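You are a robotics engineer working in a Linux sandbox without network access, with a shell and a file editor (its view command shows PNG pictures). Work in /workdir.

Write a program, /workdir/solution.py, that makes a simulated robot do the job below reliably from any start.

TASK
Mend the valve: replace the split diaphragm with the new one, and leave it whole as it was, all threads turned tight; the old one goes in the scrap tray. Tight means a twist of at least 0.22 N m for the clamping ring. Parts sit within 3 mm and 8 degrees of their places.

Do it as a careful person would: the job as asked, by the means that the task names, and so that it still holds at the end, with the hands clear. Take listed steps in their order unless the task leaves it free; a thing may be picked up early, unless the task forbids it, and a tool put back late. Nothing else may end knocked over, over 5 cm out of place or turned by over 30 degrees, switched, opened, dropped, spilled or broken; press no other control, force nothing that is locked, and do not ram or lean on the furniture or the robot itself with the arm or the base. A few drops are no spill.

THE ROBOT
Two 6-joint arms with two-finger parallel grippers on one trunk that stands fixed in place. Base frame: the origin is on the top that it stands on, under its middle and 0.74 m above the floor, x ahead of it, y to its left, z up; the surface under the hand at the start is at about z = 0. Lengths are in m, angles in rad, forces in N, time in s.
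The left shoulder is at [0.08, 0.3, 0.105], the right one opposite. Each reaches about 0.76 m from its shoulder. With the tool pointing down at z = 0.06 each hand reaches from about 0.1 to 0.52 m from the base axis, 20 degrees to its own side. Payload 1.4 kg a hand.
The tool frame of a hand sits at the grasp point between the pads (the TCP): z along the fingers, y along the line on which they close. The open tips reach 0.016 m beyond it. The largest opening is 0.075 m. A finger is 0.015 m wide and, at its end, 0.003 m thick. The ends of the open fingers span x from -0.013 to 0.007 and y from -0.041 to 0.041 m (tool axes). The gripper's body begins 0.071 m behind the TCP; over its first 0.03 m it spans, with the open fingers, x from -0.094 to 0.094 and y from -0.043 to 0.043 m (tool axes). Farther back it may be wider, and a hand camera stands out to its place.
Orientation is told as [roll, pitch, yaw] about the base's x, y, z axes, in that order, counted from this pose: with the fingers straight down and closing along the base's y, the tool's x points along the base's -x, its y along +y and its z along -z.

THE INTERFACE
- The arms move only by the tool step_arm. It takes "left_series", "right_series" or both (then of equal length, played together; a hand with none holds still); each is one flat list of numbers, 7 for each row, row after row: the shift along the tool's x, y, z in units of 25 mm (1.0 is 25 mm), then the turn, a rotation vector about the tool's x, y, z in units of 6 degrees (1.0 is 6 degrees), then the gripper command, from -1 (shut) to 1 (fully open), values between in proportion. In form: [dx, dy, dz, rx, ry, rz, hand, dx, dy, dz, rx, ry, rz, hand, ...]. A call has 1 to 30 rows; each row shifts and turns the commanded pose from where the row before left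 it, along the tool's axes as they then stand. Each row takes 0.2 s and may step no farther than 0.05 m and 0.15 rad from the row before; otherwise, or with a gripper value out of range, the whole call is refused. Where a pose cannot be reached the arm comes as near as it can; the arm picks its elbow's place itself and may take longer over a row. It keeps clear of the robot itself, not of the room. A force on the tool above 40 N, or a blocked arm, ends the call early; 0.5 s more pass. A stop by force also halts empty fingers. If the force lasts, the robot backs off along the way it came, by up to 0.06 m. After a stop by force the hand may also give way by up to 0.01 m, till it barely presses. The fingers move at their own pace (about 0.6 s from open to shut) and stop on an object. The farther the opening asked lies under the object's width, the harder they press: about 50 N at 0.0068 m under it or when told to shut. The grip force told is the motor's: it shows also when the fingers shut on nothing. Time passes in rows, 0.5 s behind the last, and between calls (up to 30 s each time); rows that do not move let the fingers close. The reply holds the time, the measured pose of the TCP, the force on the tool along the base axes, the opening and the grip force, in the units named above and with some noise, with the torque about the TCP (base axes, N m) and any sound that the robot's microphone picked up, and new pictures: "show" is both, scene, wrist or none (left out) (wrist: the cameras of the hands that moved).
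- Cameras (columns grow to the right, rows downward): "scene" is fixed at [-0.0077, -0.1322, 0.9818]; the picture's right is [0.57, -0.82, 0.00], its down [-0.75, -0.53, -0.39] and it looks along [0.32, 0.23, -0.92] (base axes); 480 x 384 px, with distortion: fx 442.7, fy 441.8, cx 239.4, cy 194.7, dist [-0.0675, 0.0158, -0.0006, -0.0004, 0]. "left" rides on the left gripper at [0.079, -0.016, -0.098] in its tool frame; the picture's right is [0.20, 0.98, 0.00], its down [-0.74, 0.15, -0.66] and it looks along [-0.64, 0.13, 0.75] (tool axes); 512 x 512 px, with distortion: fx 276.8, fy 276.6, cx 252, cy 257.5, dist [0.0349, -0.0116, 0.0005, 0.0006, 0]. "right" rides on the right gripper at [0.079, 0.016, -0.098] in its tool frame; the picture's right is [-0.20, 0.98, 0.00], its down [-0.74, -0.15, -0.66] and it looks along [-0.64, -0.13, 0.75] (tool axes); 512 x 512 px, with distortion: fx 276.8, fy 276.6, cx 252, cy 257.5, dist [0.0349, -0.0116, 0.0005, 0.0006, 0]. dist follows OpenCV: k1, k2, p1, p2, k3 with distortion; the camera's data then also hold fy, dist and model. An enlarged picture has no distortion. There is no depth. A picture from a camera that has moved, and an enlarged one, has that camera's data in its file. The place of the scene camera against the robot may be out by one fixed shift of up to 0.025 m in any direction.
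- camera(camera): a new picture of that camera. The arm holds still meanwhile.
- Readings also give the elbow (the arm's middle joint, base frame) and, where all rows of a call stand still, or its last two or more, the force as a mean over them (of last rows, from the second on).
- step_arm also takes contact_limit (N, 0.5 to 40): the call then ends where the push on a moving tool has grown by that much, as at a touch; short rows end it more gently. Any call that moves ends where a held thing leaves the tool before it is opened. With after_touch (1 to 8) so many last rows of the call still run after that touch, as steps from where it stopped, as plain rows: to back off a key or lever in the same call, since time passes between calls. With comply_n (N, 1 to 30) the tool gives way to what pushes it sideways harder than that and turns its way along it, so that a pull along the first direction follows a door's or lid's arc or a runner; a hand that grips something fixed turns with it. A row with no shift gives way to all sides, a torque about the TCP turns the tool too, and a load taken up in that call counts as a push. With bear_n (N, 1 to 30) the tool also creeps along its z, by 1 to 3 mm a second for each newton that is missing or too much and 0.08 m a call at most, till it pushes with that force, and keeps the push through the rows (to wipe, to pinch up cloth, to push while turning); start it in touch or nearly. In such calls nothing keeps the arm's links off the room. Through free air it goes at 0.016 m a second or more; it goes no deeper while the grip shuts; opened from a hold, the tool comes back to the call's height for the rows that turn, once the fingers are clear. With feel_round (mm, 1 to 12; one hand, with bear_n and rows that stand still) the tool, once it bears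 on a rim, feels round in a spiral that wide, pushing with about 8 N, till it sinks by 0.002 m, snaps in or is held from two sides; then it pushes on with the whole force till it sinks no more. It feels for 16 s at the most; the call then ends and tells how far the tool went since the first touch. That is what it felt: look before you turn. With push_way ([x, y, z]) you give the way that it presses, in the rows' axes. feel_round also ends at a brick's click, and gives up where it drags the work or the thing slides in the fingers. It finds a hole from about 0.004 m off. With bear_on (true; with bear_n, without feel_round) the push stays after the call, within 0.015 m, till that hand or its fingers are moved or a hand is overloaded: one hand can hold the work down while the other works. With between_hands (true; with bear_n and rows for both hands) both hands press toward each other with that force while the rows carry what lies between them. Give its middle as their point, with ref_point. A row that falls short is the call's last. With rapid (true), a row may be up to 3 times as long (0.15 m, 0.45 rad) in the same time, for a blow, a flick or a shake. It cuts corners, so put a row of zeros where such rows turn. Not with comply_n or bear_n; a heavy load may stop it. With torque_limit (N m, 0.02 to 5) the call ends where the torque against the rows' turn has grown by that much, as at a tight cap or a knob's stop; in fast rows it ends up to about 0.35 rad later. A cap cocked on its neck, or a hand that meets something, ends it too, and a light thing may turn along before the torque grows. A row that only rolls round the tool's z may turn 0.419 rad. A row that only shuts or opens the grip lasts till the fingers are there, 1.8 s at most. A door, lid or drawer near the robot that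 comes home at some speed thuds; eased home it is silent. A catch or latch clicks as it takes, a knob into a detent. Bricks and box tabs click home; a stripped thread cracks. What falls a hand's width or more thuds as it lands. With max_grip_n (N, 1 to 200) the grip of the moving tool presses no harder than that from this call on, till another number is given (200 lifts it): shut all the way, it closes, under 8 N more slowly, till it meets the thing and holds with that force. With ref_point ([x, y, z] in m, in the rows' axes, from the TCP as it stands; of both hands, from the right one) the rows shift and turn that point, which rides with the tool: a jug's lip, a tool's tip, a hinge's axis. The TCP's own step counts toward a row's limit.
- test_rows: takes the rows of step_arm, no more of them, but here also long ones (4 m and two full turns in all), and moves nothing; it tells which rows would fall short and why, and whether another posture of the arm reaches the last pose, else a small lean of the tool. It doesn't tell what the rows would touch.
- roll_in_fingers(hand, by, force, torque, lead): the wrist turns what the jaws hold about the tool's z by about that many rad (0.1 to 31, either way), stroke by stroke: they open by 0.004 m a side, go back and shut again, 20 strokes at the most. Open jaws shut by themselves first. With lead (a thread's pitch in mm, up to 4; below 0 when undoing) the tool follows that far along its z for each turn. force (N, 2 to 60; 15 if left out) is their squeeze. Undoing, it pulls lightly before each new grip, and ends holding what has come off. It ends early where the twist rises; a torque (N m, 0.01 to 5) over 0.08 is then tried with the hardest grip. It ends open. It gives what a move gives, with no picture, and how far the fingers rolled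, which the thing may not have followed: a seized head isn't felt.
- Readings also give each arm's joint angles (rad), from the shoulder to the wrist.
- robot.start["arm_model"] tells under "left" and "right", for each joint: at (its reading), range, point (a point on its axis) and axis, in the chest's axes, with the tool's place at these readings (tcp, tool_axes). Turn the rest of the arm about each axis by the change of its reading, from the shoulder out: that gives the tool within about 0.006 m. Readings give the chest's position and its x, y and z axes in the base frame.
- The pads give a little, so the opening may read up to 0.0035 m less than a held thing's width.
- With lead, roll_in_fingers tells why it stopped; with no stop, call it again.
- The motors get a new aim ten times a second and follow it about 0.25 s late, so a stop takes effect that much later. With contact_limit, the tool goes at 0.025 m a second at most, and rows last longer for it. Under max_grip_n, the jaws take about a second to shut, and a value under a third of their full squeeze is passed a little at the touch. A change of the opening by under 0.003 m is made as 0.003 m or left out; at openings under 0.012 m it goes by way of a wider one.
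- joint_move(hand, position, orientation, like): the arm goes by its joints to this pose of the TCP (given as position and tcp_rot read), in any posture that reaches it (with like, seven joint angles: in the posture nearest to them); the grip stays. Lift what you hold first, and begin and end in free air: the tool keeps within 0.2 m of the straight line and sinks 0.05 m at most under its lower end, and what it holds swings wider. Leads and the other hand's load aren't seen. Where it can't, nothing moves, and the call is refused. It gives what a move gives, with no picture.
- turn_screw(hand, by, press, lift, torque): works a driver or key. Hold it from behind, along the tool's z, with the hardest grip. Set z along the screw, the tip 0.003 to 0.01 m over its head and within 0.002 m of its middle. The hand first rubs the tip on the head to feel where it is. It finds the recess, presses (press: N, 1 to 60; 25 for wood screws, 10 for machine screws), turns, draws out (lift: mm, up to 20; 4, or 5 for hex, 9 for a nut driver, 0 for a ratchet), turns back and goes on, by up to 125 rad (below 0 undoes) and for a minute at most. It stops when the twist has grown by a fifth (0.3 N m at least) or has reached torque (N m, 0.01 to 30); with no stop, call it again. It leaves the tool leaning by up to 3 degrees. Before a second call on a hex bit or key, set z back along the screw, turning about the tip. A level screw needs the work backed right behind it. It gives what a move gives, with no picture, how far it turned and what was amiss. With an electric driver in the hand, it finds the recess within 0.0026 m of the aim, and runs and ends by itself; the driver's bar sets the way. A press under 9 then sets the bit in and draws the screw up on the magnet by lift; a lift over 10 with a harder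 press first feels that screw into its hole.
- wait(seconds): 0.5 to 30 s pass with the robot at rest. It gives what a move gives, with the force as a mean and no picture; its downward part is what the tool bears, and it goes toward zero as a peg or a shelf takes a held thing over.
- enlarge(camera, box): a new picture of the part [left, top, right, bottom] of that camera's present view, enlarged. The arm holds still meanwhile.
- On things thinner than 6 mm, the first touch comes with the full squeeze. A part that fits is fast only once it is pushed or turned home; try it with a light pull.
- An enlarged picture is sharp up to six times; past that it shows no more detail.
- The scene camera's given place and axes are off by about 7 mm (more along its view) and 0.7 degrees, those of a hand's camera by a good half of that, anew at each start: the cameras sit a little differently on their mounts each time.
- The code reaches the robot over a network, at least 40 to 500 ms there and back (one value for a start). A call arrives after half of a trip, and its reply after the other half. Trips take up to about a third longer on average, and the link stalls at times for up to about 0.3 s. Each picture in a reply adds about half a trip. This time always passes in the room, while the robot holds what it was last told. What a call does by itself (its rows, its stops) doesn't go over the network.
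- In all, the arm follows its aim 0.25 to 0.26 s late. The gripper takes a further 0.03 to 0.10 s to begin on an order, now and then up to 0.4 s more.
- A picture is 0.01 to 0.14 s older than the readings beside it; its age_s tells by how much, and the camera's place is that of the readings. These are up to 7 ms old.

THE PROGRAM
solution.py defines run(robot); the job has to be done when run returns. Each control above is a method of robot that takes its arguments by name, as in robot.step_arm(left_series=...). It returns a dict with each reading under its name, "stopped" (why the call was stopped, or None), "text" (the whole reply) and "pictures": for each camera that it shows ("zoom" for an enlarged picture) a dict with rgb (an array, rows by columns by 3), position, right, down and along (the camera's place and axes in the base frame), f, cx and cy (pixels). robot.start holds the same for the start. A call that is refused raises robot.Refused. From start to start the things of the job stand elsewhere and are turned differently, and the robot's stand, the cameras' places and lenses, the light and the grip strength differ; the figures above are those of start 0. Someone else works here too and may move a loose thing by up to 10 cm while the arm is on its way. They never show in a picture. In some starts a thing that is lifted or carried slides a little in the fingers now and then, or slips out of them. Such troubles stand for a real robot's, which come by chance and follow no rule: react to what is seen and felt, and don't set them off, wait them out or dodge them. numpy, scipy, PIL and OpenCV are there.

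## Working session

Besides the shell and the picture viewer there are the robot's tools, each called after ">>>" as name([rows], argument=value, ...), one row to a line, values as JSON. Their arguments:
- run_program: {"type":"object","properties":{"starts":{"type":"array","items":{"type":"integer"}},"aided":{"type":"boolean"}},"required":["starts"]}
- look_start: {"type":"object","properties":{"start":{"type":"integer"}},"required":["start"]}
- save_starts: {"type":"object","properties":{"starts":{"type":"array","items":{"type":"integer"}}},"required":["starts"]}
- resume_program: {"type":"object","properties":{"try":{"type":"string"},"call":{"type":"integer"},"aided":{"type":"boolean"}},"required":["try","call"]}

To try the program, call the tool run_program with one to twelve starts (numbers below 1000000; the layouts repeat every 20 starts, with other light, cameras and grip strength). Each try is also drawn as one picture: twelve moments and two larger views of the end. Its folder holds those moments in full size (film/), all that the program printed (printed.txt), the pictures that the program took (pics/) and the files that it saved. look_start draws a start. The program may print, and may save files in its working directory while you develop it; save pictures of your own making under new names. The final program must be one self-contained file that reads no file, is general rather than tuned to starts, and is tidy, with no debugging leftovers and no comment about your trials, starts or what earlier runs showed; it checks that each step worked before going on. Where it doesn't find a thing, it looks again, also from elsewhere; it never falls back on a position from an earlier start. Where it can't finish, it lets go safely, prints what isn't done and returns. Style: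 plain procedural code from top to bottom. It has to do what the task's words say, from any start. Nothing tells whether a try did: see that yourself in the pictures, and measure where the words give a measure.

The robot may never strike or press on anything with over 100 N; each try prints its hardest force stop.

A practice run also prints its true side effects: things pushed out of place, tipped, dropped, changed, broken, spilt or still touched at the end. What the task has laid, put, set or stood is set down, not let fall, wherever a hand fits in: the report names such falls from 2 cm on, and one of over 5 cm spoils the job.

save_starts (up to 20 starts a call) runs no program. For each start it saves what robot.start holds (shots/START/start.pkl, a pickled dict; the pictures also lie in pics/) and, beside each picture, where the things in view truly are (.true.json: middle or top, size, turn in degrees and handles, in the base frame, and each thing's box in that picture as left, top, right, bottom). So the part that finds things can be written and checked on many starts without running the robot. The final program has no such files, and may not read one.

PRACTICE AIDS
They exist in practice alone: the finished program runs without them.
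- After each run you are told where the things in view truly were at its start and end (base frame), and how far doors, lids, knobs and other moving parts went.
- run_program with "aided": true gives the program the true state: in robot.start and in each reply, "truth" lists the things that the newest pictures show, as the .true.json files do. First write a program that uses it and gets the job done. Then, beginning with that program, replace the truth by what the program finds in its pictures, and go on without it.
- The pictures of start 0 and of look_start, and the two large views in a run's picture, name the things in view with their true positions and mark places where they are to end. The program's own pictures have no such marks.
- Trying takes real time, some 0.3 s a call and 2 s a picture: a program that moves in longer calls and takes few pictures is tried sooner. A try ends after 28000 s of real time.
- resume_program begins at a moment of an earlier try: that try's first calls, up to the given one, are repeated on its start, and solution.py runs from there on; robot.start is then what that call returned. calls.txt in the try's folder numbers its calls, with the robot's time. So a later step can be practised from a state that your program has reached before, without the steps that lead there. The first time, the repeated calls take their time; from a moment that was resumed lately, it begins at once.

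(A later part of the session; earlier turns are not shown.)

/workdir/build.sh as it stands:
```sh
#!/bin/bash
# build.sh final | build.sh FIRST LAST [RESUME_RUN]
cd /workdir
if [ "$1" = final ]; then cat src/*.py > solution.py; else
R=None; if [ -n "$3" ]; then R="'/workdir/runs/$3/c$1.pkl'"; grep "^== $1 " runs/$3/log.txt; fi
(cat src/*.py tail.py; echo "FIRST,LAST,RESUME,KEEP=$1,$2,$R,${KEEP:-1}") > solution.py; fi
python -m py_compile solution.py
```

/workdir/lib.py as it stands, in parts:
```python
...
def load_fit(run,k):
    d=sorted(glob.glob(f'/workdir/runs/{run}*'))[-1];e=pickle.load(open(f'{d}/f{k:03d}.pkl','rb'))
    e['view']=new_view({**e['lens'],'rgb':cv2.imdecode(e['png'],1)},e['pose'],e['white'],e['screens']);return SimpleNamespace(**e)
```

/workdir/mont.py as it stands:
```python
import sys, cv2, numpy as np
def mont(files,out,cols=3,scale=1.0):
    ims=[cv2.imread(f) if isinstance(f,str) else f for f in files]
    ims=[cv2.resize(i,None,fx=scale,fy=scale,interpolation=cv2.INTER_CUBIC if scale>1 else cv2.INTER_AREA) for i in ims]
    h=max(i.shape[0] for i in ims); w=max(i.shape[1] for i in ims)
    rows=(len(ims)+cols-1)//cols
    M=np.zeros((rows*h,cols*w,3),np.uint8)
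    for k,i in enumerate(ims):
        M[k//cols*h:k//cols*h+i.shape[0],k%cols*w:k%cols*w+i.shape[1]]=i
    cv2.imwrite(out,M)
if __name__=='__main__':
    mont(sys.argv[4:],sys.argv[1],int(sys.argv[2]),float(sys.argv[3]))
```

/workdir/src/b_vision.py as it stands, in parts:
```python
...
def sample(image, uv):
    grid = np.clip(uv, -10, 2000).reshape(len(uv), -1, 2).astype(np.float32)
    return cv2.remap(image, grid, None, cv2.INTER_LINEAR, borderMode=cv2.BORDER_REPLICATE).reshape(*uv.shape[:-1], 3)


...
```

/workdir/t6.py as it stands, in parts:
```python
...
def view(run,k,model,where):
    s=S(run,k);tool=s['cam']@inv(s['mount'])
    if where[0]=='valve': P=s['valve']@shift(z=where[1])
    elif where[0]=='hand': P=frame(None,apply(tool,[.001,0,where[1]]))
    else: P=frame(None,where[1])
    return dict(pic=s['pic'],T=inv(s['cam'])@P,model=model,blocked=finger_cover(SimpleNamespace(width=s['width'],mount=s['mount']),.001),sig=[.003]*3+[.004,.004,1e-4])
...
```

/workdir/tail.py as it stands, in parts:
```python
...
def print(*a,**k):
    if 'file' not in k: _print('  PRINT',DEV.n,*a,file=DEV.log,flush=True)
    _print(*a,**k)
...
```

```bash
cd /workdir && cat src/f_job.py
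```

```text
# ---------------------------------------------------------------- carrying

def stack_top(job, but=None):
    return max([BODY_TOP] + [part.seat + part.height for part in job.stack if part is not but])


def obstacles(job, but=None):
    """Upright posts that stand for the things on the top: x, y, radius and height of each."""
    posts = [[*job.valve[:2, 3], 0.026, stack_top(job)]]
    posts += [[*apply(job.valve, [x, 0, 0])[:2], 0.02, 0.041] for x in (-0.052, -0.038, 0.038, 0.052)]
    for part in loose_parts(job):
        points, middle = apply(part.pose, part.model.hull), middle_of(part, part.pose)[:2]
        posts += [[*middle, norm(points[:, :2] - middle, axis=1).max(), points[:, 2].max()]] * (part is not but)
    for T, size, _, rim in platforms(job):
        posts += [[x, y, 0.003, rim] for x, y, _ in CELLS[np.abs(depth_inside(T, size, CELLS) - 0.003) < CELL / 4]]
    return np.array(posts)


def clearance(part, T, posts, floor):
    """How far the hand at T, opened for the part, keeps from the posts and, but for its fingertips, from the floor."""
    points = apply(T, hand_points(part.width + 0.018))
    beside = norm(points[:, None, :2] - posts[:, :2], axis=2) - posts[:, 2]
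    return min(np.maximum(beside, points[:, 2:] - posts[:, 3] + 0.004).min(), points[16:, 2].min() - floor + 0.002)


def clear_height(job, start, end):
    """How high the tool's tip has to be on the way between two points."""
    arm, posts = job.arm, obstacles(job)
    way = np.array([from_polar(arm, *place) for place in np.linspace(polar(arm, start), polar(arm, end), 20)])
    near = norm(way[:, None, :2] - posts[:, :2], axis=2).min(0) < 0.13
    cramped = min(polar(arm, start)[0], polar(arm, end)[0]) < 0.18
    return max(0.085 if cramped else SCRAP_TOP, *posts[near, 3], 0) + (0.025 if job.held is None else 0.015)


def raised(job, T, height):
    """The pose T, raised until the pads or what they hold, and the rest of the hand, are at that height."""
    points = np.vstack([PAD, hand_points(0.05)[16:]] + ([] if job.held is None else [apply(job.held.held, job.held.model.hull)]))
    return shift(z=max(0, height - apply(T, points)[:, 2].min())) @ T


def travel(job, T):
    """Go up as far as needed and across to T, or to the place over it where the way is clear."""
    arm = job.arm
    now = tool_pose(arm)
    height = clear_height(job, apply(now, arm.tip), apply(T, arm.tip))
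    if raised(job, now, height)[2, 3] > now[2, 3] + 0.004:
        move(arm, reachable(arm, raised(job, now, height)), speed=0.08)
    if not (over_valve(job, T) and over_valve(job, now)):
        arm.bias = job.bias
    move(arm, reachable(arm, raised(job, T, height)), speed=0.2)


def grip_pose(job, part, T, offset, lean):
    """The tool's pose for a part at T. A lying part is taken from its top end, and a standing coil across its lug."""
    if abs(T[2, 2]) < 0.8:
        yaw = np.arctan2(-T[1, 2], -T[0, 2])
    else:
        yaw = yaw_of(T) + part.side if part is job.coil else bearing_of(job.arm, T)
    grip = hand_pose(apply(T, (part.grip if T[2, 2] > -0.8 else part.height - part.grip) * UP), yaw + offset, lean)
    spare = apply(grip, hand_points(0)[:8])[:, 2].min() - bottom_of(part, T)
    return shift(z=max(0, 0.001 - spare)) @ grip


def grip_options(job, part, T):
    """Turns and leans of the hand, the better ones first. For a fallen part they lean as far as may be."""
    small = np.array([0, -1, 1, -2, 2, -3, 3]) * 0.1
    offsets = [*small, *(small + np.pi)] if part is job.coil else [*small, *(small[1:] * 5)]
    if upright(T):
        return [(offset, lean) for offset in offsets for lean in LEANS]
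    if T[2, 2] < -0.8:
        return [(offset, sign * lean) for lean in np.arange(0.9, -0.05, -0.1) for sign in (1, -1) for offset in offsets]
    return [option for offset in (0, 0.3, -0.3) for lean in np.arange(0.9, -0.45, -0.1)
            for option in [(offset, lean), (offset + np.pi, 0.2 - lean)]]


def choose_grip(job, part, T):
    """A turn and a lean of the hand with which it gets at the part at T, and if may be in the valve too."""
    arm, seat, posts, options = job.arm, seat_of(job, part), obstacles(job, part), []
    over_seat = shift(z=stack_top(job, part) + 0.015 - part.seat) @ seat
    for offset, lean in grip_options(job, part, T):
        grip = grip_pose(job, part, T, offset, lean)
        room = 1 if in_valve(job, part) else clearance(part, grip, posts, bottom_of(part, T))
        if room > -0.004 and within_reach(arm, grip, shift(z=0.04) @ grip):
            fits = not upright(T) or within_reach(
                arm, *[grip_pose(job, part, place, offset * (part is job.coil), lean) for place in (seat, over_seat)])
            if fits and room > 0.006:
                return offset, lean
            options.append((min(room, 0.006) + 0.003 * fits, -len(options), offset, lean))
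    if not options:
        raise Mishap("the hand cannot get at it")
    return max(options)[2:]


def take(job, part):
    """Grip a part, in the valve or wherever it rests, and lift it clear."""
    arm = job.arm
    found = find(job, part)
    fitted, (offset, lean) = in_valve(job, part), choose_grip(job, part, found)
    grip = grip_pose(job, part, found, offset, lean)
    over = shift(z=top_of(part, found) + 0.018 - apply(grip, PAD)[2])
    arm.opening = part.width + (0.028 if part is job.coil and not upright(found) else 0.018)
    travel(job, over @ grip)
    if fitted:
        measure_valve(job)
    move(arm, over @ grip, speed=0.06)
    T = measure_part(job, part)
    if T[:3, 2] @ found[:3, 2] < 0.9:
        raise Mishap("it rests in another way than it seemed")
    grip = grip_pose(job, part, T, offset, lean)
    settle(arm, over @ grip, 0.001)
    if descend(arm, grip, step=0.012) > 0.004:
        raise Mishap("the fingers met something on the way down")
    settle(arm, grip, 0.0008)
    set_fingers(arm, 0)
    if not -0.004 < arm.width - part.width < (0.003 if upright(T) else 0.012):
        raise Mishap("the fingers did not close on it")
    part.held = inv(tool_pose(arm)) @ T
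    part.held[1, 3] -= apply(part.held, part.grip * UP)[1]
    job.held, arm.tip = part, part.held[:3, 3]
    job.stack = [other for other in job.stack if other is not part]
    lift(job, max(0.025, stack_top(job) + 0.015 - T[2, 3] if fitted else 0))
    measure_held(job)


def lift(job, height):
    """Draw the held part straight up, and pull harder if it clings."""
    arm = job.arm
    up = shift(z=height) @ tool_pose(arm)
    for more in (0, 0.01, 0.02):
        move(arm, reachable(arm, shift(z=more) @ up), speed=0.04, free=False)
        if tool_pose(arm)[2, 3] > up[2, 3] - 0.012:
            return
    let_go(job)
    raise Mishap("it does not come free")


def note_released(job, height):
    """Note that the held part has come to rest, at that height or in the valve."""
    part = job.held
    T = pose_of(job, part)
    tilt = min(part.tilts, key=lambda tilt: abs(tilt - tilt_of(T)))
    righted = frame(turn(np.cross(UP, T[:3, 2]) / max(1e-6, np.sin(tilt_of(T))) * (tilt - tilt_of(T)))) @ T
    part.pose = resting(part, righted, np.r_[middle_of(part, T)[:2], height])
    job.held, job.arm.tip = None, PAD
    if over_valve(job, T):
        job.stack.append(part)
        part.pose[2, 3] = np.clip(height, part.seat, part.seat + 0.009)


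def let_go(job):
    """Open the fingers round the held part and draw them up."""
    arm, part = job.arm, job.held
    relax(arm)
    note_released(job, bottom_of(part, pose_of(job, part)))
    set_fingers(arm, arm.width + 0.016)
    move(arm, reachable(arm, raised(job, tool_pose(arm), top_of(part, part.pose) + 0.02)), speed=0.06)


def free_spots(job):
    """Places in the tray that are clear of everything else, the roomier ones first."""
    depth = depth_inside(job.tray, TRAY_SIZE, CELLS)
    taken = cv2.morphologyEx(np.uint8((job.warmth < -0.9) & (depth > 0.015)), cv2.MORPH_OPEN, np.ones((3, 3)))
    room = cv2.distanceTransform(1 - taken, cv2.DIST_L2, 5) * CELL + 0.025
    for part in loose_parts(job):
        room = np.minimum(room, norm(CELLS[..., :2] - middle_of(part, part.pose)[:2], axis=2))
    distance = norm(CELLS[..., :2] - job.arm.points[0, :2], axis=2)
    away = norm(CELLS - job.valve[:3, 3], axis=2)
    worth = np.minimum(room, 0.085) + np.minimum(depth, 0.045) + 0.5 * np.minimum(away, 0.15) - 0.03 * away
    usable, spots = (depth > 0.03) & (room > 0.055) & (distance > 0.19) & (distance < 0.39), []
    while usable.any():
        spots.append(CELLS[usable][worth[usable].argmax()])
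        usable &= norm(CELLS - spots[-1], axis=2) > 0.03
    return [spot + TRAY_FLOOR * UP for spot in spots]


def parking_pose(job):
    """The tool's pose that sets the held part down in the tray: upright if the hand can lean that far, or else lying.

    The part is placed so that it is easy to take next time.
    """
    def free(T):
        return clearance(part, T, posts, TRAY_FLOOR) > 0.006 and within_reach(job.arm, T, shift(z=0.04) @ T)

    part, posts, spots = job.held, obstacles(job), free_spots(job)
    axis = DOWN @ part.held[:3, 2]
    tilt = np.arctan2(-axis[0], axis[2])
    leans = [np.sign(tilt) * (rest + askew) - tilt for rest in part.tilts for askew in np.arange(0, 0.3 if rest else 0.5, 0.08)]
    for lean in [lean for lean in leans if abs(lean) < 1]:
        pose = hand_pose(np.zeros(3), 0, lean) @ part.held
        handy = -yaw_of(grip_pose(job, part, pose, 0, 0)) if part is job.coil or not upright(pose) else 0
        for roll in sorted([wrap(handy), *np.arange(-2, 2.1, 0.4)], key=lambda roll: abs(wrap(roll - handy))):
            for spot in spots:
                T = resting(part, spin(polar(job.arm, spot)[1] + roll) @ pose, spot)
                if free(T @ inv(part.held)) and (upright(T) or free(grip_pose(job, part, T, 0, 0.81))):
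                    return T @ inv(part.held)
    raise Mishap("there is no room in the tray")


def park(job):
    """Set the held part down in the tray."""
    arm, part, T = job.arm, job.held, parking_pose(job)
    for _ in range(3):
        travel(job, reachable(arm, raised(job, T, 0.07)))
        map_top(job, look(job))
        measure_held(job)
        planned, T = T, parking_pose(job)
        if norm(T[:3, 3] - planned[:3, 3]) < 0.03:
            break
    set_down(job, T)
    measure_part(job, part)


def set_down(job, T):
    """Bring the tool to T, feel for the floor and let the held part go."""
    travel(job, T)
    move(job.arm, shift(z=0.018) @ T, speed=0.08)
    if descend(job.arm, T, beyond=0.016, step=0.005) > 0.011:
        raise Mishap("something is in the way")
    let_go(job)


def discard(job):
    """Set the held part down in the scrap tray, as far in as the arm reaches."""
    arm, part = job.arm, job.held
    travel(job, hover(arm, job.scrap[:3, 3] + 0.1 * UP))
    map_top(job, look(job))
    scrap = find_rectangle(job.redness, SCRAP_SIZE)
    if scrap is None:
        survey(job)
        raise Mishap("the scrap tray was not where it had been")
    job.scrap = scrap
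    measure_held(job)
    points = CELLS[depth_inside(job.scrap, SCRAP_SIZE, CELLS) > 0.036]
    distance, bearing, _ = min((polar(arm, point) for point in points), key=lambda place: abs(place[0] - 0.4))
    spot = from_polar(arm, distance, bearing, TRAY_FLOOR)
    for lean, roll in [(0.1, 0), (0.2, 0), (0.3, 0), (0.4, 0), (0.5, 0), (0.5, 1.5), (0.6, 1.5), (0.7, 1.5), (0.8, 1.5)]:
        T = resting(part, hand_pose(spot, bearing, lean, roll) @ part.held, spot) @ inv(part.held)
        if within_reach(arm, T, shift(z=0.04) @ T):
            return set_down(job, T)
    raise Trouble("the scrap tray is out of reach")


def seating_pose(job):
    """The tool's pose that has the held part on its seat: the coil turned as it was, any other part as is handy."""
    part = job.held
    seat = seat_of(job, part)
    tool = seat @ inv(part.held)
    return tool if part is job.coil else turn_about(seat[:3, 3], (bearing_of(job.arm, seat) - yaw_of(tool)) * UP) @ tool


def put_on(job):
    """Lower the held part onto its seat in the valve."""
    arm, part = job.arm, job.held
    entry = shift(z=stack_top(job) - part.seat + 0.004)
    proud, arm.heard = 0.007 if part is job.ring or part is job.cap else 0.0, ""
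    for x, y in [(0, 0), (0, 0), (1, 0), (-1, 0), (0, 1), (0, -1)]:
        travel(job, seating_pose(job))
        measure_held(job)
        measure_valve(job)
        T = shift(0.001 * x, 0.001 * y) @ seating_pose(job)
        move(arm, entry @ T, speed=0.04)
        settle(arm, entry @ T, 0.0005)
        if descend(arm, T, beyond=0.007) < proud + 0.003:
            break
    else:
        raise Mishap("it does not go onto its seat")
    for force in (12, 16, 20, 25, 30):
        if part is job.cap and "snap" not in arm.heard:
            bear(arm, force)
    let_go(job)
    check_seated(job, part, 0.007 if part is job.ring else 0.0)


def check_seated(job, part, proud=0.0):
    measure_valve(job)
    off = inv(seat_of(job, part)) @ measure_part(job, part)
    if norm(off[:2, 3]) > 0.0025 or off[2, 3] > proud + 0.003 or tilt_of(off) > 0.1 or part is job.coil and abs(yaw_of(off)) > 0.09:
        raise Mishap("it does not sit in its place")


def take_off(job, part):
    """Take a part off the valve and set it down in the tray."""
    if job.held is not part:
        take(job, part)
    park(job)


def scrap_old(job):
    """Take the split diaphragm to the scrap tray, until it is seen in there."""
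    for _ in range(4):
        if job.held is None and not in_valve(job, job.old):
            if depth_inside(job.scrap, SCRAP_SIZE, middle_of(job.old, find(job, job.old))) > 0.005:
                return
        if job.held is None:
            take(job, job.old)
        discard(job)
    raise Mishap("it does not stay in the scrap tray")


def install(job, part):
    """Put a part on the valve. One that has fallen, or is held the wrong way round, is first stood in the tray."""
    for _ in range(8):
        if job.held is not part:
            take(job, part)
        T = seating_pose(job)
        if T[2, 2] < -0.87 and within_reach(job.arm, T, shift(z=stack_top(job) - part.seat + 0.005) @ T, margin=0.02):
            return put_on(job)
        park(job)
    raise Mishap("it could not be stood up")


# ---------------------------------------------------------------- the ring's thread

STROKE = 2.8
TIGHT = 0.22


def round_ring(job, roll):
    """The upright tool pose whose own axis is the ring's."""
    point = apply(job.valve, (job.ring.seat + 0.02) * UP)
    return frame(turn([0, 0, bearing_of(job.arm, job.valve) + roll]) @ DOWN, point)


def approach_ring(job):
    arm = job.arm
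    arm.opening = job.ring.width + 0.014
    travel(job, hover(arm, apply(job.valve, 0.13 * UP)))
    measure_valve(job)
    move(arm, hover(arm, apply(job.valve, 0.085 * UP)), speed=0.06)
    measure_valve(job)
    if descend(arm, round_ring(job, 0), step=0.012) > 0.004:
        raise Mishap("the fingers met something on the way down")


def grip_ring(job, roll, force):
    arm = job.arm
    move(arm, round_ring(job, roll))
    settle(arm, round_ring(job, roll), 0.0008)
    set_fingers(arm, 0, force)
    if abs(arm.width - job.ring.width) > 0.003:
        raise Mishap("the fingers did not close on the ring")


def release_ring(job):
    relax(job.arm)
    set_fingers(job.arm, job.ring.width + 0.014)


def leave_ring(job):
    arm = job.arm
    move(arm, round_ring(job, 0))
    move(arm, hover(arm, apply(job.valve, 0.085 * UP)), speed=0.06)


def twist_of(arm, readings=4):
    """The twist with which the hand turns what it holds clockwise, as a mean of several readings."""
    replies = [arm.reply] + [arm.robot.wait(seconds=0.5) for _ in range(readings - 1)]
    return np.mean([reply[arm.hand + "_wrist_torque"][2] for reply in replies])


def unscrew_ring(job):
    """Turn the ring back, until a light pull lifts it."""
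    arm = job.arm
    approach_ring(job)
    for _ in range(14):
        grip_ring(job, -STROKE / 2, 200)
        move(arm, shift(z=0.002) @ tool_pose(arm) @ spin(-STROKE), free=False)
        turned = tool_pose(arm)
        move(arm, shift(z=0.0075) @ turned, speed=0.03, free=False)
        free = tool_pose(arm)[2, 3] - turned[2, 3] > 0.003
        if free:
            descend(arm, turned, beyond=0.008, step=0.005)
        release_ring(job)
        if free:
            return leave_ring(job)
    raise Mishap("the ring does not come off its thread")


def run_ring_down(job, friction):
    """Turn the ring on in a light grip, which slips when the ring comes to its seat."""
    arm = job.arm
    for _ in range(14):
        grip_ring(job, STROKE / 2, 15)
        start = shift(z=-0.004) @ tool_pose(arm)
        for angle in np.linspace(0, STROKE, 6)[1:]:
            move(arm, start @ spin(angle), free=False)
            if twist_of(arm, 1) > friction + 0.07 and twist_of(arm) > friction + 0.09:
                return release_ring(job)
        release_ring(job)
    raise Mishap("the ring does not take to its thread")


def tighten_ring(job):
    """Run the ring down, and turn it tight in a hard grip. Where it then stands askew or too high, undo it again."""
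    arm = job.arm
    if not in_valve(job, job.ring):
        install(job, job.ring)
    approach_ring(job)
    move(arm, round_ring(job, -0.5))
    friction = twist_of(arm)
    run_ring_down(job, friction)
    grip_ring(job, STROKE / 2, 200)
    for twist in np.arange(0.3, 0.9, 0.03):
        bear(arm, twist=twist)
        reached = twist_of(arm) - friction
        if reached > 1.5 * TIGHT:
            break
    release_ring(job)
    leave_ring(job)
    if reached < 1.2 * TIGHT:
        raise Mishap("the ring does not get tight")
    try:
        check_seated(job, job.ring)
    except Mishap:
        unscrew_ring(job)
        take(job, job.ring)
        raise
    print(f"The ring was turned tight with {reached:.2f} N m.")


# ---------------------------------------------------------------- the job

def make_room(job):
    """Draw the right hand back, out of the left one's way."""
    other = new_arm(job.arm.robot, "right")
    move(other, hand_pose([0.25, -0.46, 0.125], -0.7, 0.1), speed=0.2)


def note_coil(job):
    """Note which way the coil is turned, to put it back so, and from which side the hand gets at it."""
    T = find(job, job.coil)
    job.coil.yaw = yaw_of(inv(job.valve) @ T)
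    if abs(wrap(yaw_of(T) + job.coil.side - bearing_of(job.arm, T))) > 2.2:
        job.coil.side = -job.coil.side


def check_all(job):
    """Look the mended valve over, and draw the hand back."""
    arm = job.arm
    travel(job, hover(arm, apply(job.valve, LOOK_HEIGHT * UP)))
    for part in (job.coil, job.cap):
        check_seated(job, part)
    travel(job, hover(arm, from_polar(arm, 0.3, 0.2, LOOK_HEIGHT)))


def recover(job):
    """After a mishap: note a part that has slipped out, let go of what is not lifted, and get clear."""
    arm = job.arm
    relax(arm)
    if job.held is not None and not holds(arm):
        note_released(job, floor_at(job, pose_of(job, job.held)[:3, 3]))
    if job.held is None and arm.opening == 0:
        set_fingers(arm, arm.width + 0.016)
    if job.valve is not None:
        travel(job, tool_pose(arm))


def attempt(job, title, step, *arguments):
    """Do a step, and do it again after a mishap."""
    for count in range(10):
        try:
            if count:
                recover(job)
            return step(job, *arguments)
        except (Mishap, job.arm.robot.Refused) as mishap:
            print(f"Trying to {title}: {mishap}")
    raise Trouble("it went wrong too often")


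def give_up(job):
    """Set down what the hand holds, in the tray or else right where it is, and get clear."""
    arm = job.arm
    for _ in range(3):
        try:
            recover(job)
            if job.held is None:
                return
            park(job)
        except (Mishap, Trouble, arm.robot.Refused) as mishap:
            print("Trying to let go:", mishap)
    if job.held is not None:
        with suppress(Mishap, arm.robot.Refused):
            descend(arm, shift(z=-bottom_of(job.held, pose_of(job, job.held))) @ tool_pose(arm), beyond=0.01)
            let_go(job)


def list_steps(job):
    return [("draw the right hand back", make_room),
            ("calibrate the hand's camera", calibrate_camera),
            ("find the valve", find_valve),
            ("note how the coil is turned", note_coil),
            ("find the trays", survey),
            ("find the new diaphragm", find, job.new),
            ("take the cap off", take_off, job.cap),
            ("take the coil off", take_off, job.coil),
            ("unscrew the ring", unscrew_ring),
            ("take the ring off", take_off, job.ring),
            ("take the core tube off", take_off, job.tube),
            ("put the split diaphragm in the scrap tray", scrap_old),
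            ("put the new diaphragm in", install, job.new),
            ("put the core tube on", install, job.tube),
            ("put the ring on", install, job.ring),
            ("turn the ring tight", tighten_ring),
            ("put the coil on", install, job.coil),
            ("put the cap on", install, job.cap),
            ("look the valve over", check_all)]


def run(robot):
    job = new_job(robot)
    steps = list_steps(job)
    for done, step in enumerate(steps):
        try:
            attempt(job, *step)
        except Trouble as trouble:
            give_up(job)
            print(f"Stopped, because {trouble}. Not done: " + "; ".join(title for title, *_ in steps[done:]) + ".")
            return
    print("The valve is mended.")
```

```bash
cd /workdir && python lint.py; ./build.sh 0 18; df -h /workdir | tail -1; du -sh runs; nproc
```

```text
unused []
lines 1558 longest 145 over 125: 20
/dev/vda        252G  2.7G   79G   4% /
1.2G	runs
2
```

>>> run_program(starts=[2,3,4,5], aided=true)

```text
start 2: the program ran to its end; ended at 1104 s after 580 calls; force stops 0; side effects: none; picture: runs/034_start2/film.png
truly, at the start (base frame, m): returned valve body middle [0.223, 0.108, 0.024], turned -63.0 degrees; new diaphragm middle [0.285, 0.361, 0.019], turned 56.0 degrees; solenoid coil middle [0.226, 0.11, 0.077], turned -63.0 degrees; clamping ring middle [0.223, 0.108, 0.049], turned -63.0 degrees; coil cap middle [0.223, 0.108, 0.104], turned -63.0 degrees; scrap tray top [0.369, -0.112, 0.004], turned -109.0 degrees; valve repair tray middle [0.317, 0.378, 0.006], turned -98.0 degrees; solenoid valve leaflet middle [0.587, 0.232, 0.133], turned -95.0 degrees; scrap tray middle [0.369, -0.112, 0.014], turned -109.0 degrees
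truly, at the end (base frame, m): returned valve body middle [0.223, 0.108, 0.024], turned -63.0 degrees; solenoid coil middle [0.225, 0.11, 0.077], turned -62.0 degrees; clamping ring middle [0.223, 0.108, 0.049], turned -34.0 degrees; coil cap middle [0.223, 0.108, 0.104], turned -63.0 degrees; split diaphragm middle [0.363, -0.083, 0.018], turned -65.0 degrees; scrap tray top [0.369, -0.112, 0.004], turned -109.0 degrees; valve repair tray middle [0.317, 0.378, 0.006], turned -98.0 degrees; solenoid valve leaflet middle [0.587, 0.232, 0.133], turned -95.0 degrees; scrap tray middle [0.369, -0.112, 0.014], turned -109.0 degrees
The ring was turned tight with 0.36 N m.
calls 580 real 598

start 3: the program ran to its end; ended at 1183 s after 599 calls; force stops 0; side effects: none; picture: runs/034_start3/film.png
truly, at the start (base frame, m): returned valve body middle [0.291, 0.114, 0.024], turned -105.0 degrees; new diaphragm middle [0.309, 0.26, 0.019], turned -44.0 degrees; solenoid coil middle [0.295, 0.113, 0.077], turned -105.0 degrees; clamping ring middle [0.291, 0.114, 0.049], turned -105.0 degrees; coil cap middle [0.291, 0.114, 0.104], turned -105.0 degrees; scrap tray top [0.334, -0.111, 0.004], turned -91.0 degrees; valve repair tray middle [0.337, 0.356, 0.006], turned -92.0 degrees; scrap tray middle [0.334, -0.111, 0.014], turned -91.0 degrees; solenoid valve leaflet middle [0.609, 0.058, 0.133], turned -89.0 degrees
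truly, at the end (base frame, m): returned valve body middle [0.291, 0.114, 0.024], turned -105.0 degrees; core tube middle [0.291, 0.113, 0.077], turned -102.0 degrees; solenoid coil middle [0.295, 0.112, 0.077], turned -108.0 degrees; clamping ring middle [0.291, 0.114, 0.049], turned -119.0 degrees; coil cap middle [0.291, 0.113, 0.104], turned -107.0 degrees; split diaphragm middle [0.319, -0.087, 0.018], turned -121.0 degrees; scrap tray top [0.334, -0.111, 0.004], turned -91.0 degrees; valve repair tray middle [0.337, 0.356, 0.006], turned -92.0 degrees; scrap tray middle [0.334, -0.111, 0.014], turned -91.0 degrees; solenoid valve leaflet middle [0.609, 0.058, 0.133], turned -89.0 degrees
Trying to put the ring on: stopped in row 7 (left hand): the held thing left the tool; the commanded pose is now the measured one
ring: it is not seen where it was
The ring was turned tight with 0.34 N m.
Trying to put the cap on: it rests in another way than it seemed
Trying to put the cap on: it rests in another way than it seemed
calls 599 real 629

start 4: the program ran to its end; ended at 1151 s after 611 calls; force stops 0; side effects: none; picture: runs/034_start4/film.png
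truly, at the start (base frame, m): returned valve body middle [0.343, 0.201, 0.024], turned -115.0 degrees; new diaphragm middle [0.32, 0.403, 0.019], turned 50.0 degrees; solenoid coil middle [0.347, 0.199, 0.077], turned -115.0 degrees; clamping ring middle [0.343, 0.201, 0.049], turned -115.0 degrees; coil cap middle [0.343, 0.201, 0.104], turned -115.0 degrees; scrap tray top [0.361, -0.027, 0.004], turned -58.0 degrees; valve repair tray middle [0.342, 0.496, 0.006], turned -104.0 degrees; solenoid valve leaflet middle [0.626, 0.174, 0.133], turned -89.0 degrees; scrap tray middle [0.361, -0.027, 0.014], turned -58.0 degrees
truly, at the end (base frame, m): returned valve body middle [0.343, 0.201, 0.024], turned -116.0 degrees; solenoid coil middle [0.346, 0.198, 0.077], turned -115.0 degrees; clamping ring middle [0.343, 0.201, 0.049], turned 65.0 degrees; coil cap middle [0.343, 0.2, 0.104], turned -116.0 degrees; split diaphragm middle [0.336, -0.017, 0.018], turned -145.0 degrees; scrap tray top [0.361, -0.027, 0.004], turned -58.0 degrees; valve repair tray middle [0.342, 0.496, 0.006], turned -104.0 degrees; solenoid valve leaflet middle [0.626, 0.174, 0.133], turned -89.0 degrees; scrap tray middle [0.361, -0.027, 0.014], turned -58.0 degrees
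The ring was turned tight with 0.39 N m.
calls 611 real 624

start 5: the program ran to its end; ended at 1167 s after 558 calls; force stops 0; side effects: none; picture: runs/034_start5/film.png
truly, at the start (base frame, m): returned valve body middle [0.354, 0.085, 0.024], turned -95.0 degrees; new diaphragm middle [0.334, 0.234, 0.019], turned -91.0 degrees; solenoid coil middle [0.358, 0.084, 0.077], turned -95.0 degrees; clamping ring middle [0.354, 0.085, 0.049], turned -95.0 degrees; coil cap middle [0.354, 0.085, 0.104], turned -95.0 degrees; valve repair tray middle [0.33, 0.324, 0.006], turned -96.0 degrees; scrap tray middle [0.315, -0.194, 0.014], turned -95.0 degrees; solenoid valve leaflet middle [0.565, 0.15, 0.133], turned -90.0 degrees
truly, at the end (base frame, m): returned valve body middle [0.354, 0.084, 0.024], turned -95.0 degrees; solenoid coil middle [0.358, 0.084, 0.077], turned -95.0 degrees; clamping ring middle [0.354, 0.084, 0.049], turned -73.0 degrees; coil cap middle [0.354, 0.084, 0.104], turned -95.0 degrees; split diaphragm middle [0.307, -0.174, 0.018], turned -121.0 degrees; scrap tray top [0.315, -0.194, 0.004], turned -95.0 degrees; valve repair tray middle [0.33, 0.324, 0.006], turned -96.0 degrees; scrap tray middle [0.315, -0.194, 0.014], turned -95.0 degrees; solenoid valve leaflet middle [0.565, 0.15, 0.133], turned -90.0 degrees
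The ring was turned tight with 0.36 N m.
calls 558 real 637
```

```bash
cd /workdir && for s in 2 3 4 5; do echo "--- $s"; grep -E "^==|PRINT" runs/034_start$s/log.txt | tr '\n' ';' | cut -c1-900; echo; grep "  fit " runs/034_start$s/log.txt | grep -v -E "hunt|spot_valve" | awk '{split($5,a,"="); split($0,b,"tilt="); split(b[2],c," "); if (a[2]<0.75 || c[1]>0.08) print}' | cut -c1-170; done
```

```text
--- 2
== 0 draw the right hand back call 0 real 0;== 1 calibrate the hand's camera call 1 real 1;== 2 find the valve call 3 real 3;== 3 note how the coil is turned call 32 real 29;== 4 find the trays call 35 real 31;== 5 find the new diaphragm call 43 real 41;== 6 take the cap off call 48 real 50;== 7 take the coil off call 76 real 71;== 8 unscrew the ring call 104 real 95;== 9 take the ring off call 181 real 215;== 10 take the core tube off call 212 real 241;== 11 put the split diaphragm in the scrap tray call 243 real 264;== 12 put the new diaphragm in call 270 real 286;== 13 put the core tube on call 297 real 305;== 14 put the ring on call 331 real 331;== 15 turn the ring tight call 370 real 365;  PRINT 508 The ring was turned tight with 0.36 N m.;== 16 put the coil on call 508 real 541;== 17 put the cap on call 546 real 570;== 18 look the valve over call 574 real 594;  PRINT 580 calls 580 

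  fit 1 n=3 calibrate_camera<attempt share=1.00 at=[194.3 407.9 157.9] tilt=3.038 off=[ 5.4 -1.1 10.1  0.2 -0.2  0. ]
  fit 9 n=26 measure_valve<find_valve share=0.72 at=[214.9 103.5   0.2] tilt=0.005 off=[-0.2 -0.9  0.2 -4.6 -0.9 -3.7]
  fit 10 n=26 measure_valve<find_valve share=0.72 at=[214.9 103.5   0.2] tilt=0.005 off=[ -0.2  -0.9  10.2  -4.6  -0.7 116.3]
  fit 15 n=35 measure_part<find share=0.73 at=[215.4 105.6  59.9] tilt=0.016 off=[ 0.2 -0.   0.9 12.4 10.3  0. ]
  fit 38 n=80 measure_part<find share=0.69 at=[215.5 105.5  59.6] tilt=0.016 off=[ 0.3 -0.1  0.6 12.4 10.4  0. ]
  fit 41 n=90 measure_held<take share=0.74 at=[214.6 106.  119.5] tilt=0.007 off=[-0.7 -0.3 -3.5 -0.9 -1.  -0. ]
  fit 65 n=260 measure_held<discard share=0.96 at=[ 368.4 -124.4   86.3] tilt=0.316 off=[ 0.   0.1 -2.9  0.5 -4.3  1.2]
  fit 81 n=333 measure_part<find share=0.64 at=[264.7 445.    5.6] tilt=0.015 off=[ 0.3  1.4 -0.   1.8  2.6 -0. ]
  fit 92 n=511 measure_part<find share=0.90 at=[363.6 380.3  39.9] tilt=3.125 off=[    0.7     2.7    34.7  2468.  -1924.    -28.1]
  fit 107 n=577 measure_part<check_seated share=0.72 at=[214.8 105.6  59.7] tilt=0.015 off=[-0.3 -0.   0.7 11.3  9.4  0. ]
--- 3
== 0 draw the right hand back call 0 real 0;== 1 calibrate the hand's camera call 1 real 1;== 2 find the valve call 3 real 3;== 3 note how the coil is turned call 18 real 19;== 4 find the trays call 21 real 21;== 5 find the new diaphragm call 29 real 30;== 6 take the cap off call 34 real 40;== 7 take the coil off call 64 real 64;== 8 unscrew the ring call 93 real 90;== 9 take the ring off call 168 real 213;== 10 take the core tube off call 196 real 236;== 11 put the split diaphragm in the scrap tray call 224 real 258;== 12 put the new diaphragm in call 255 real 282;== 13 put the core tube on call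 281 real 302;== 14 put the ring on call 317 real 329;  PRINT 339 Trying to put the ring on: stopped in row 7 (left hand): the held thing left the tool; the commanded pose is now the measured one;  PRINT 344 ring: it is not seen where it was;== 15 turn the ring tight call 384 real 384;  PRINT 513

  fit 1 n=3 calibrate_camera<attempt share=0.99 at=[190.1 406.4 160.7] tilt=3.041 off=[-1.  -3.9 12.4  0.7  0.6 -0.4]
  fit 35 n=64 measure_part<park share=0.81 at=[381.1 282.4  20.6] tilt=3.126 off=[   0.8   -0.    13.6 1745.8 2600.    19.9]
  fit 46 n=172 measure_part<find share=0.71 at=[281.  115.   45.8] tilt=0.003 off=[-0.5  0.3  6.8  1.   2.9 -0. ]
  fit 64 n=243 measure_held<discard share=0.99 at=[ 331.5 -117.1   82. ] tilt=0.216 off=[ 0.1 -0.  -3.1  1.7 -3.3  0.8]
  fit 80 n=320 measure_part<find share=0.71 at=[361.8 367.8   6.8] tilt=0.016 off=[    1.      1.5    -0.7   -18.5    30.3 -2234.5]
  fit 83 n=344 measure_part<find share=0.08 at=[350.2 236.   24.8] tilt=1.567 off=[  -2.7   21.2   25.  1534.  -381.4  389.5]
  fit 97 n=349 measure_part<find share=0.68 at=[373.1 292.4   7.1] tilt=0.012 off=[-0.4  1.3 -1.6  3.7  4.6 -0. ]
  fit 114 n=547 measure_part<check_seated share=0.72 at=[282.  114.4  60. ] tilt=0.010 off=[ 0.5 -0.3  1.   1.3  9.7  0. ]
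  fit 115 n=550 measure_part<find share=0.72 at=[375.5 292.8  18. ] tilt=3.109 off=[-5.6 10.5 -2.6 18.8 -7.7  0.2]
  fit 118 n=561 measure_part<take share=0.79 at=[373.1 291.3  19.5] tilt=3.126 off=[   -1.1    -0.1    13.8 -3137.5     0.1   -37.6]
--- 4
== 0 draw the right hand back call 0 real 0;== 1 calibrate the hand's camera call 1 real 1;== 2 find the valve call 3 real 3;== 3 note how the coil is turned call 18 real 19;== 4 find the trays call 21 real 21;== 5 find the new diaphragm call 29 real 29;== 6 take the cap off call 34 real 39;== 7 take the coil off call 63 real 62;== 8 unscrew the ring call 95 real 88;== 9 take the ring off call 176 real 219;== 10 take the core tube off call 204 real 242;== 11 put the split diaphragm in the scrap tray call 234 real 264;== 12 put the new diaphragm in call 264 real 287;== 13 put the core tube on call 303 real 312;== 14 put the ring on call 336 real 340;== 15 turn the ring tight call 379 real 375;  PRINT 535 The ring was turned tight with 0.39 N m.;== 16 put the coil on call 535 real 564;== 17 put the cap on call 568 real 593;== 18 look the valve over call 604 real 620;  PRINT 611 calls 611 r

  fit 1 n=3 calibrate_camera<attempt share=0.97 at=[189.1 405.3 162.3] tilt=3.041 off=[-0.7 -4.  14.6 -0.8 -0.7  0.4]
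  fit 42 n=84 measure_held<park share=0.74 at=[278.2 479.2 117.8] tilt=0.003 off=[ 0.   0.  -3.  -0.1 -0.4  0. ]
  fit 47 n=180 measure_part<find share=0.72 at=[343.5 202.1  45.6] tilt=0.003 off=[-0.8 -0.1  6.6  0.1  3.  -0. ]
  fit 49 n=184 measure_part<take share=0.72 at=[342.5 201.7  44.9] tilt=0.005 off=[-1.8 -0.4  5.9  2.1  4.8 -0. ]
  fit 65 n=253 measure_held<discard share=0.99 at=[364.8 -30.8  81.7] tilt=0.111 off=[-0.   0.1 -2.9  0.1 -4.2  0.4]
  fit 81 n=338 measure_part<find share=0.69 at=[349.8 524.7   9.3] tilt=0.026 off=[-0.2  1.3 -0.3 -0.2  1.3  0. ]
--- 5
== 0 draw the right hand back call 0 real 0;== 1 calibrate the hand's camera call 1 real 1;== 2 find the valve call 3 real 3;== 3 note how the coil is turned call 18 real 21;== 4 find the trays call 21 real 23;== 5 find the new diaphragm call 29 real 32;== 6 take the cap off call 34 real 42;== 7 take the coil off call 62 real 66;== 8 unscrew the ring call 89 real 91;== 9 take the ring off call 165 real 225;== 10 take the core tube off call 193 real 251;== 11 put the split diaphragm in the scrap tray call 226 real 278;== 12 put the new diaphragm in call 254 real 300;== 13 put the core tube on call 280 real 321;== 14 put the ring on call 318 real 351;== 15 turn the ring tight call 358 real 386;  PRINT 483 The ring was turned tight with 0.36 N m.;== 16 put the coil on call 483 real 572;== 17 put the cap on call 522 real 605;== 18 look the valve over call 552 real 632;  PRINT 558 calls 558 r

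  fit 1 n=3 calibrate_camera<attempt share=1.00 at=[187.7 409.2 156.1] tilt=3.039 off=[-1.6 -1.   7.4 -0.2  0.5 -0.1]
  fit 49 n=169 measure_part<find share=0.70 at=[365.2  85.   45.9] tilt=0.003 off=[-0.8  0.3  6.9  0.2  3.   0. ]
  fit 67 n=244 measure_held<discard share=0.98 at=[ 313.7 -167.1   83.9] tilt=0.308 off=[ 0.  -0.1 -3.  -0.2 -0.  -0. ]
  fit 83 n=320 measure_part<find share=0.65 at=[330.  356.    6.2] tilt=0.014 off=[   -0.3     0.7     0.3   -28.2    17.7 -2301.9]
  fit 94 n=486 measure_part<find share=0.88 at=[277.3 288.9  40.7] tilt=3.119 off=[    0.6     1.2    35.6  2151.4 -2267.8   -41.6]
```

```bash
cd /workdir && cat sheet.py lib.py lg.sh; ./lg.sh 034_start3 17 18 "move " | cut -c1-190
```

```text
import sys,glob,cv2
from mont import mont
# sheet.py RUN ids [cols scale]
d=sorted(glob.glob(f'runs/{sys.argv[1]}*'))[-1];ids=[]
for a in sys.argv[2].split(','):
    a=a.split('-');ids+=range(int(a[0]),int(a[-1])+1)
import os
mont([f for f in (f'{d}/f{i:03d}.jpg' for i in ids) if os.path.exists(f)],'v/a.png',int((sys.argv+[4])[3]),float(sys.argv[4]) if len(sys.argv)>4 else .6)
import glob,pickle,sys,os,time,json
for _f in sorted(glob.glob('/workdir/src/*.py')): exec(compile(open(_f).read(),_f,'exec'))
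np.set_printoptions(precision=4,suppress=True,linewidth=200,legacy='1.25')
from mont import mont
exec(open('/workdir/draw.py').read())
def load_fit(run,k):
    d=sorted(glob.glob(f'/workdir/runs/{run}*'))[-1];e=pickle.load(open(f'{d}/f{k:03d}.pkl','rb'))
    e['view']=new_view({**e['lens'],'rgb':cv2.imdecode(e['png'],1)},e['pose'],e['white'],e['screens']);return SimpleNamespace(**e)
#!/bin/bash
# lg.sh RUN FROM [TO] [grep -v pattern]
d=$(ls -d /workdir/runs/$1* | tail -1)
awk -v a=$2 -v b=${3:-$2} '/^== /{s=$2} s>=a&&s<=b' $d/log.txt | grep -v "^ *~\|\^\^\|${4:-zzzz}" | sed 's/  */ /g; s/\[ /[/g; s/<transfer//; s/ t=[0-9]*//' | cut -c1-${W:-150}
== 17 put the cap on call 547 real 591
 fit 115 n=550 measure_part<find share=0.72 at=[375.5 292.8 18. ] tilt=3.109 off=[-5.6 10.5 -2.6 18.8 -7.7 0.2]
 fit 116 n=553 measure_part<take share=0.94 at=[370. 291.9 4.8] tilt=0.003 off=[-5.5 -0.9 -13.3 3120. 0.1 39.2]
 PRINT 553 Trying to put the cap on: it rests in another way than it seemed
 relax recover<attempt [] n=554 tip=[374.1 292.4 36.3] F=[0.13, 0.12, -0.24] Tz=-0.01 w=43.0 pull=[-6 1 -1 -5 -5 0]
 fit 117 n=558 measure_part<find share=0.90 at=[374.3 291.4 5.7] tilt=0.009 off=[4.3 -0.5 1. -2.1 -7. -0. ]
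 fit 118 n=561 measure_part<take share=0.79 at=[373.1 291.3 19.5] tilt=3.126 off=[-1.1 -0.1 13.8 -3137.5 0.1 -37.6]
 PRINT 561 Trying to put the cap on: it rests in another way than it seemed
 relax recover<attempt [] n=562 tip=[374.8 291.6 38.3] F=[-0.82, 0.06, -0.09] Tz=0.01 w=43.0 pull=[-4 3 -3 -4 -3 -3]
 fit 119 n=566 measure_part<find share=0.87 at=[374.7 291.8 6.2] tilt=0.010 off=[1.6 0.4 -13.3 3135.1 -0. 37.8]
 fit 120 n=569 measure_part<take share=0.91 at=[373.5 291.8 6.2] tilt=0.022 off=[-1.2 0. -0. 7.2 -12.4 0.1]
 descend take<install [] -1.7 n=573 tip=[373.2 291.9 14.7] F=[-0.39, 0.01, 0.87] Tz=-0.04 w=43.0 pull=[-4 17 18 -22 2 5]
 set_fingers take<install [0] n=574 tip=[373. 291.6 14.5] F=[-0.36, -0.18, 0.96] Tz=-0.01 w=24.5 pull=[-5 18 17 -21 2 4]
 fit 121 n=576 measure_held<take share=1.00 at=[373.5 292.4 32.7] tilt=0.036 off=[-0.8 0.5 -2.2 3.5 -16.8 0. ]
 fit 122 n=579 measure_held<put_on share=1.00 at=[282.4 115.7 121.5] tilt=0.001 off=[0.2 -0.1 -3.2 -3.2 -10.5 0. ]
 fit 123 n=580 measure_valve<put_on share=1.00 at=[279.7 114. 0.5] tilt=0.002 off=[-1.8 -0.7 0.5 -0.9 2. -3.9]
 descend put_on<install [] 1.2 n=587 tip=[281.7 115.6 98.2] F=[0.49, -0.54, 9.19] Tz=0.0 w=24.5 pull=[-6 25 38 -40 -8 -8]
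 [588 step_arm] {'heard': 'snap'}
 bear put_on<install [12] n=588 tip=[281.5 115.4 96.5] F=[-0.95, 0.42, 13.47] Tz=0.0 w=24.5 pull=[-7 47 49 -51 -2 -9]
 relax let_go<put_on [] n=589 tip=[281.7 115.2 98.3] F=[-1.13, 1.13, 0.13] Tz=0.0 w=24.5 pull=[-4 -4 5 -14 -3 -2]
 set_fingers let_go<put_on [0.0405] n=590 tip=[281.7 114.5 106.2] F=[-0.74, 0.66, -0.79] Tz=0.02 w=40.5 pull=[-5 -2 4 -12 -3 -2]
 fit 124 n=592 measure_valve<check_seated share=0.99 at=[282.3 115.9 -0.7] tilt=0.002 off=[0.8 1.1 -0.7 1.7 -0.2 3.8]
 fit 125 n=593 measure_part<check_seated share=0.88 at=[281.2 114.3 98.7] tilt=0.001 off=[-0.3 -0.4 1.7 -0.4 -0.7 -0. ]
== 18 look the valve over call 593 real 624
 fit 126 n=595 measure_valve<check_seated share=1.00 at=[282.2 114. 0.7] tilt=0.004 off=[0.7 -0.8 0.7 0.8 -3.7 -0.4]
 fit 127 n=596 measure_part<check_seated share=0.92 at=[281.9 114.5 60.1] tilt=0.015 off=[0.4 -0.2 1.1 7.6 12.7 0. ]
 fit 128 n=597 measure_valve<check_seated share=1.00 at=[281.4 114.9 -0.2] tilt=0.001 off=[-0.1 0.1 -0.2 0.2 0.5 0.2]
 fit 129 n=598 measure_part<check_seated share=0.88 at=[280.8 114.6 99.3] tilt=0.000 off=[-0.7 -0.1 2.3 -0.1 0.2 0. ]
end call 599
 PRINT 599 calls 599 real 629
```

```bash
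cd /workdir && python sheet.py 034_start3 35,115,116,117,118,119,120,121,80,83,97,98 4 0.6
```

```text
(no output)
```

View /workdir/v/a.png

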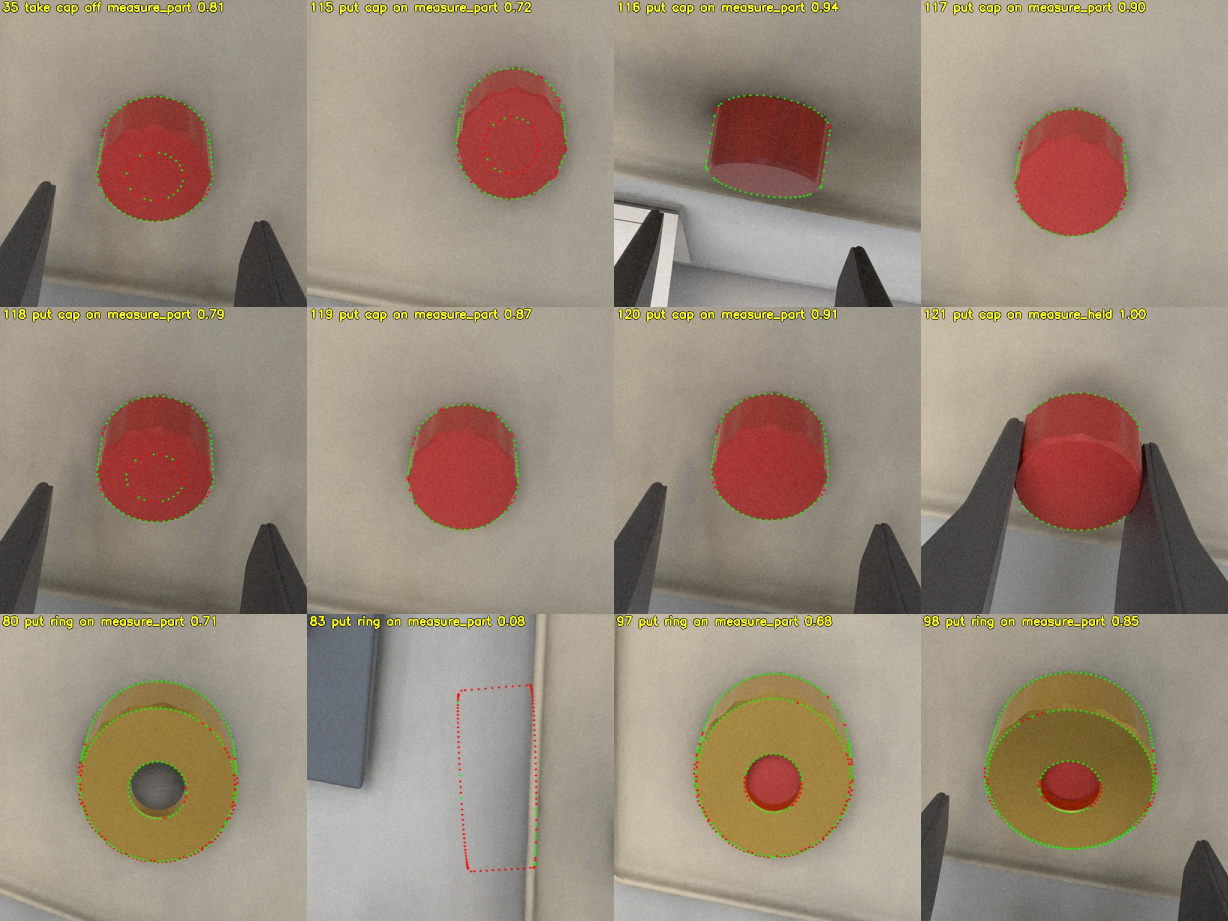

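```bash
cd /workdir && cat > /tmp/n.py <<'E'
from lib import *
def noise(view):
    rng=np.random.default_rng(0);n=400
    uv=rng.uniform(20,490,(n,2));a=rng.uniform(0,6.3,n);normals=np.c_[np.cos(a),np.sin(a)]
    steps=np.arange(-6,6.01,0.5)
    beside = np.arange(-2, 3)[:, None] * (normals[:, ::-1] * [-1, 1])[:, None, None]
    profiles = sample(view.image, uv[:, None, None] + steps[:, None, None] * normals[:, None, None] + beside).mean(2)
    kernel = np.arange(-6, 7) / 2 * np.exp(-np.arange(-6, 7) ** 2 / 8)
    slopes = np.lib.stride_tricks.sliding_window_view(profiles, 13, axis=1) @ (2 * kernel / np.abs(kernel).sum())
    s=norm(slopes,axis=-1)/1.7
    g=np.median(np.abs(np.diff(view.image,axis=0)))
    return np.percentile(s.max(1),[25,50,75]),np.median(s),g,view.image.shape
for r in ['034_start2','034_start3','034_start4','034_start5','033','032','027_start1']:
    for k in (35,60,80):
        try:e=load_fit(r,k)
        except Exception as x: continue
        print(r,k,e.by,e.white,*noise(e.view))
E
./py /tmp/n.py; ls runs | tail -22 | tr '\n' ' '
```

```text
034_start2 35 measure_held<park [146.3042 141.9247 141.8747] [0.0048 0.0068 0.016 ] 0.0038054471331804467 0.006835073 (512, 512, 3)
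034_start2 60 measure_valve<find [146.3042 141.9247 141.8747] [0.0052 0.0079 0.0162] 0.004248125177033312 0.006835073 (512, 512, 3)
034_start2 80 measure_part<check_seated [146.3042 141.9247 141.8747] [0.0052 0.0076 0.0148] 0.004152336784302261 0.006835073 (512, 512, 3)
034_start3 35 measure_part<park [108.1176 106.4393 112.0511] [0.0179 0.0229 0.0304] 0.011778729764577932 0.018498361 (512, 512, 3)
034_start3 60 measure_part<find [108.1176 106.4393 112.0511] [0.0208 0.0287 0.0543] 0.013984164662445897 0.018498376 (512, 512, 3)
034_start3 80 measure_part<find [108.1176 106.4393 112.0511] [0.0191 0.0249 0.0313] 0.011883170827013633 0.018498361 (512, 512, 3)
034_start4 35 measure_held<park [113.875  107.4125 106.4543] [0.0081 0.011  0.0156] 0.005613940686634414 0.009309888 (512, 512, 3)
034_start4 60 measure_valve<find [113.875  107.4125 106.4543] [0.01   0.0143 0.0277] 0.0076492298571831565 0.009309903 (512, 512, 3)
034_start4 80 measure_part<check_seated [113.875  107.4125 106.4543] [0.0084 0.0122 0.0203] 0.0062536175407553515 0.009309888 (512, 512, 3)
034_start5 35 measure_part<take [121.9762 116.9775 119.54  ] [0.0103 0.0141 0.0312] 0.007490941075779538 0.008548617 (512, 512, 3)
034_start5 60 measure_held<park [121.9762 116.9775 119.54  ] [0.011  0.0141 0.0194] 0.007202256982078557 0.008365452 (512, 512, 3)
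034_start5 80 measure_valve<put_on [121.9762 116.9775 119.54  ] [0.011  0.0156 0.0325] 0.008142129471636374 0.008548617 (512, 512, 3)
033 60 keep [129.8509 141.2213 155.8798] [0.0091 0.0121 0.0161] 0.006034121035726821 0.007701099 (512, 512, 3)
032 60 keep [129.8509 141.2213 155.8798] [0.0092 0.0118 0.0157] 0.005759396678431685 0.007701099 (512, 512, 3)
032 80 keep [129.8509 141.2213 155.8798] [0.0094 0.0122 0.0164] 0.006033302270748207 0.007701099 (512, 512, 3)
027_start1 35 measure_valve<approach_ring [130.765  128.63   132.5326] [0.0093 0.0136 0.0306] 0.006773649272514014 0.0076473355 (512, 512, 3)
027_start1 60 measure_valve<check_seated [130.765  128.63   132.5326] [0.009  0.0128 0.0317] 0.006835651431683378 0.0076473355 (512, 512, 3)
027_start1 80 measure_part<find [130.765  128.63   132.5326] [0.0082 0.0112 0.0185] 0.005588554753052693 0.0076473057 (512, 512, 3)
019_start0 020_start0 021_start0 022_start0 023_start0 024_start0 025_start0 026_start0 027_start1 027_start2 027_start3 027_start4 028_start0 029_start0 030_start0 031_start0 032_start0 033_start0 034_start2 034_start3 034_start4 034_start5 
```

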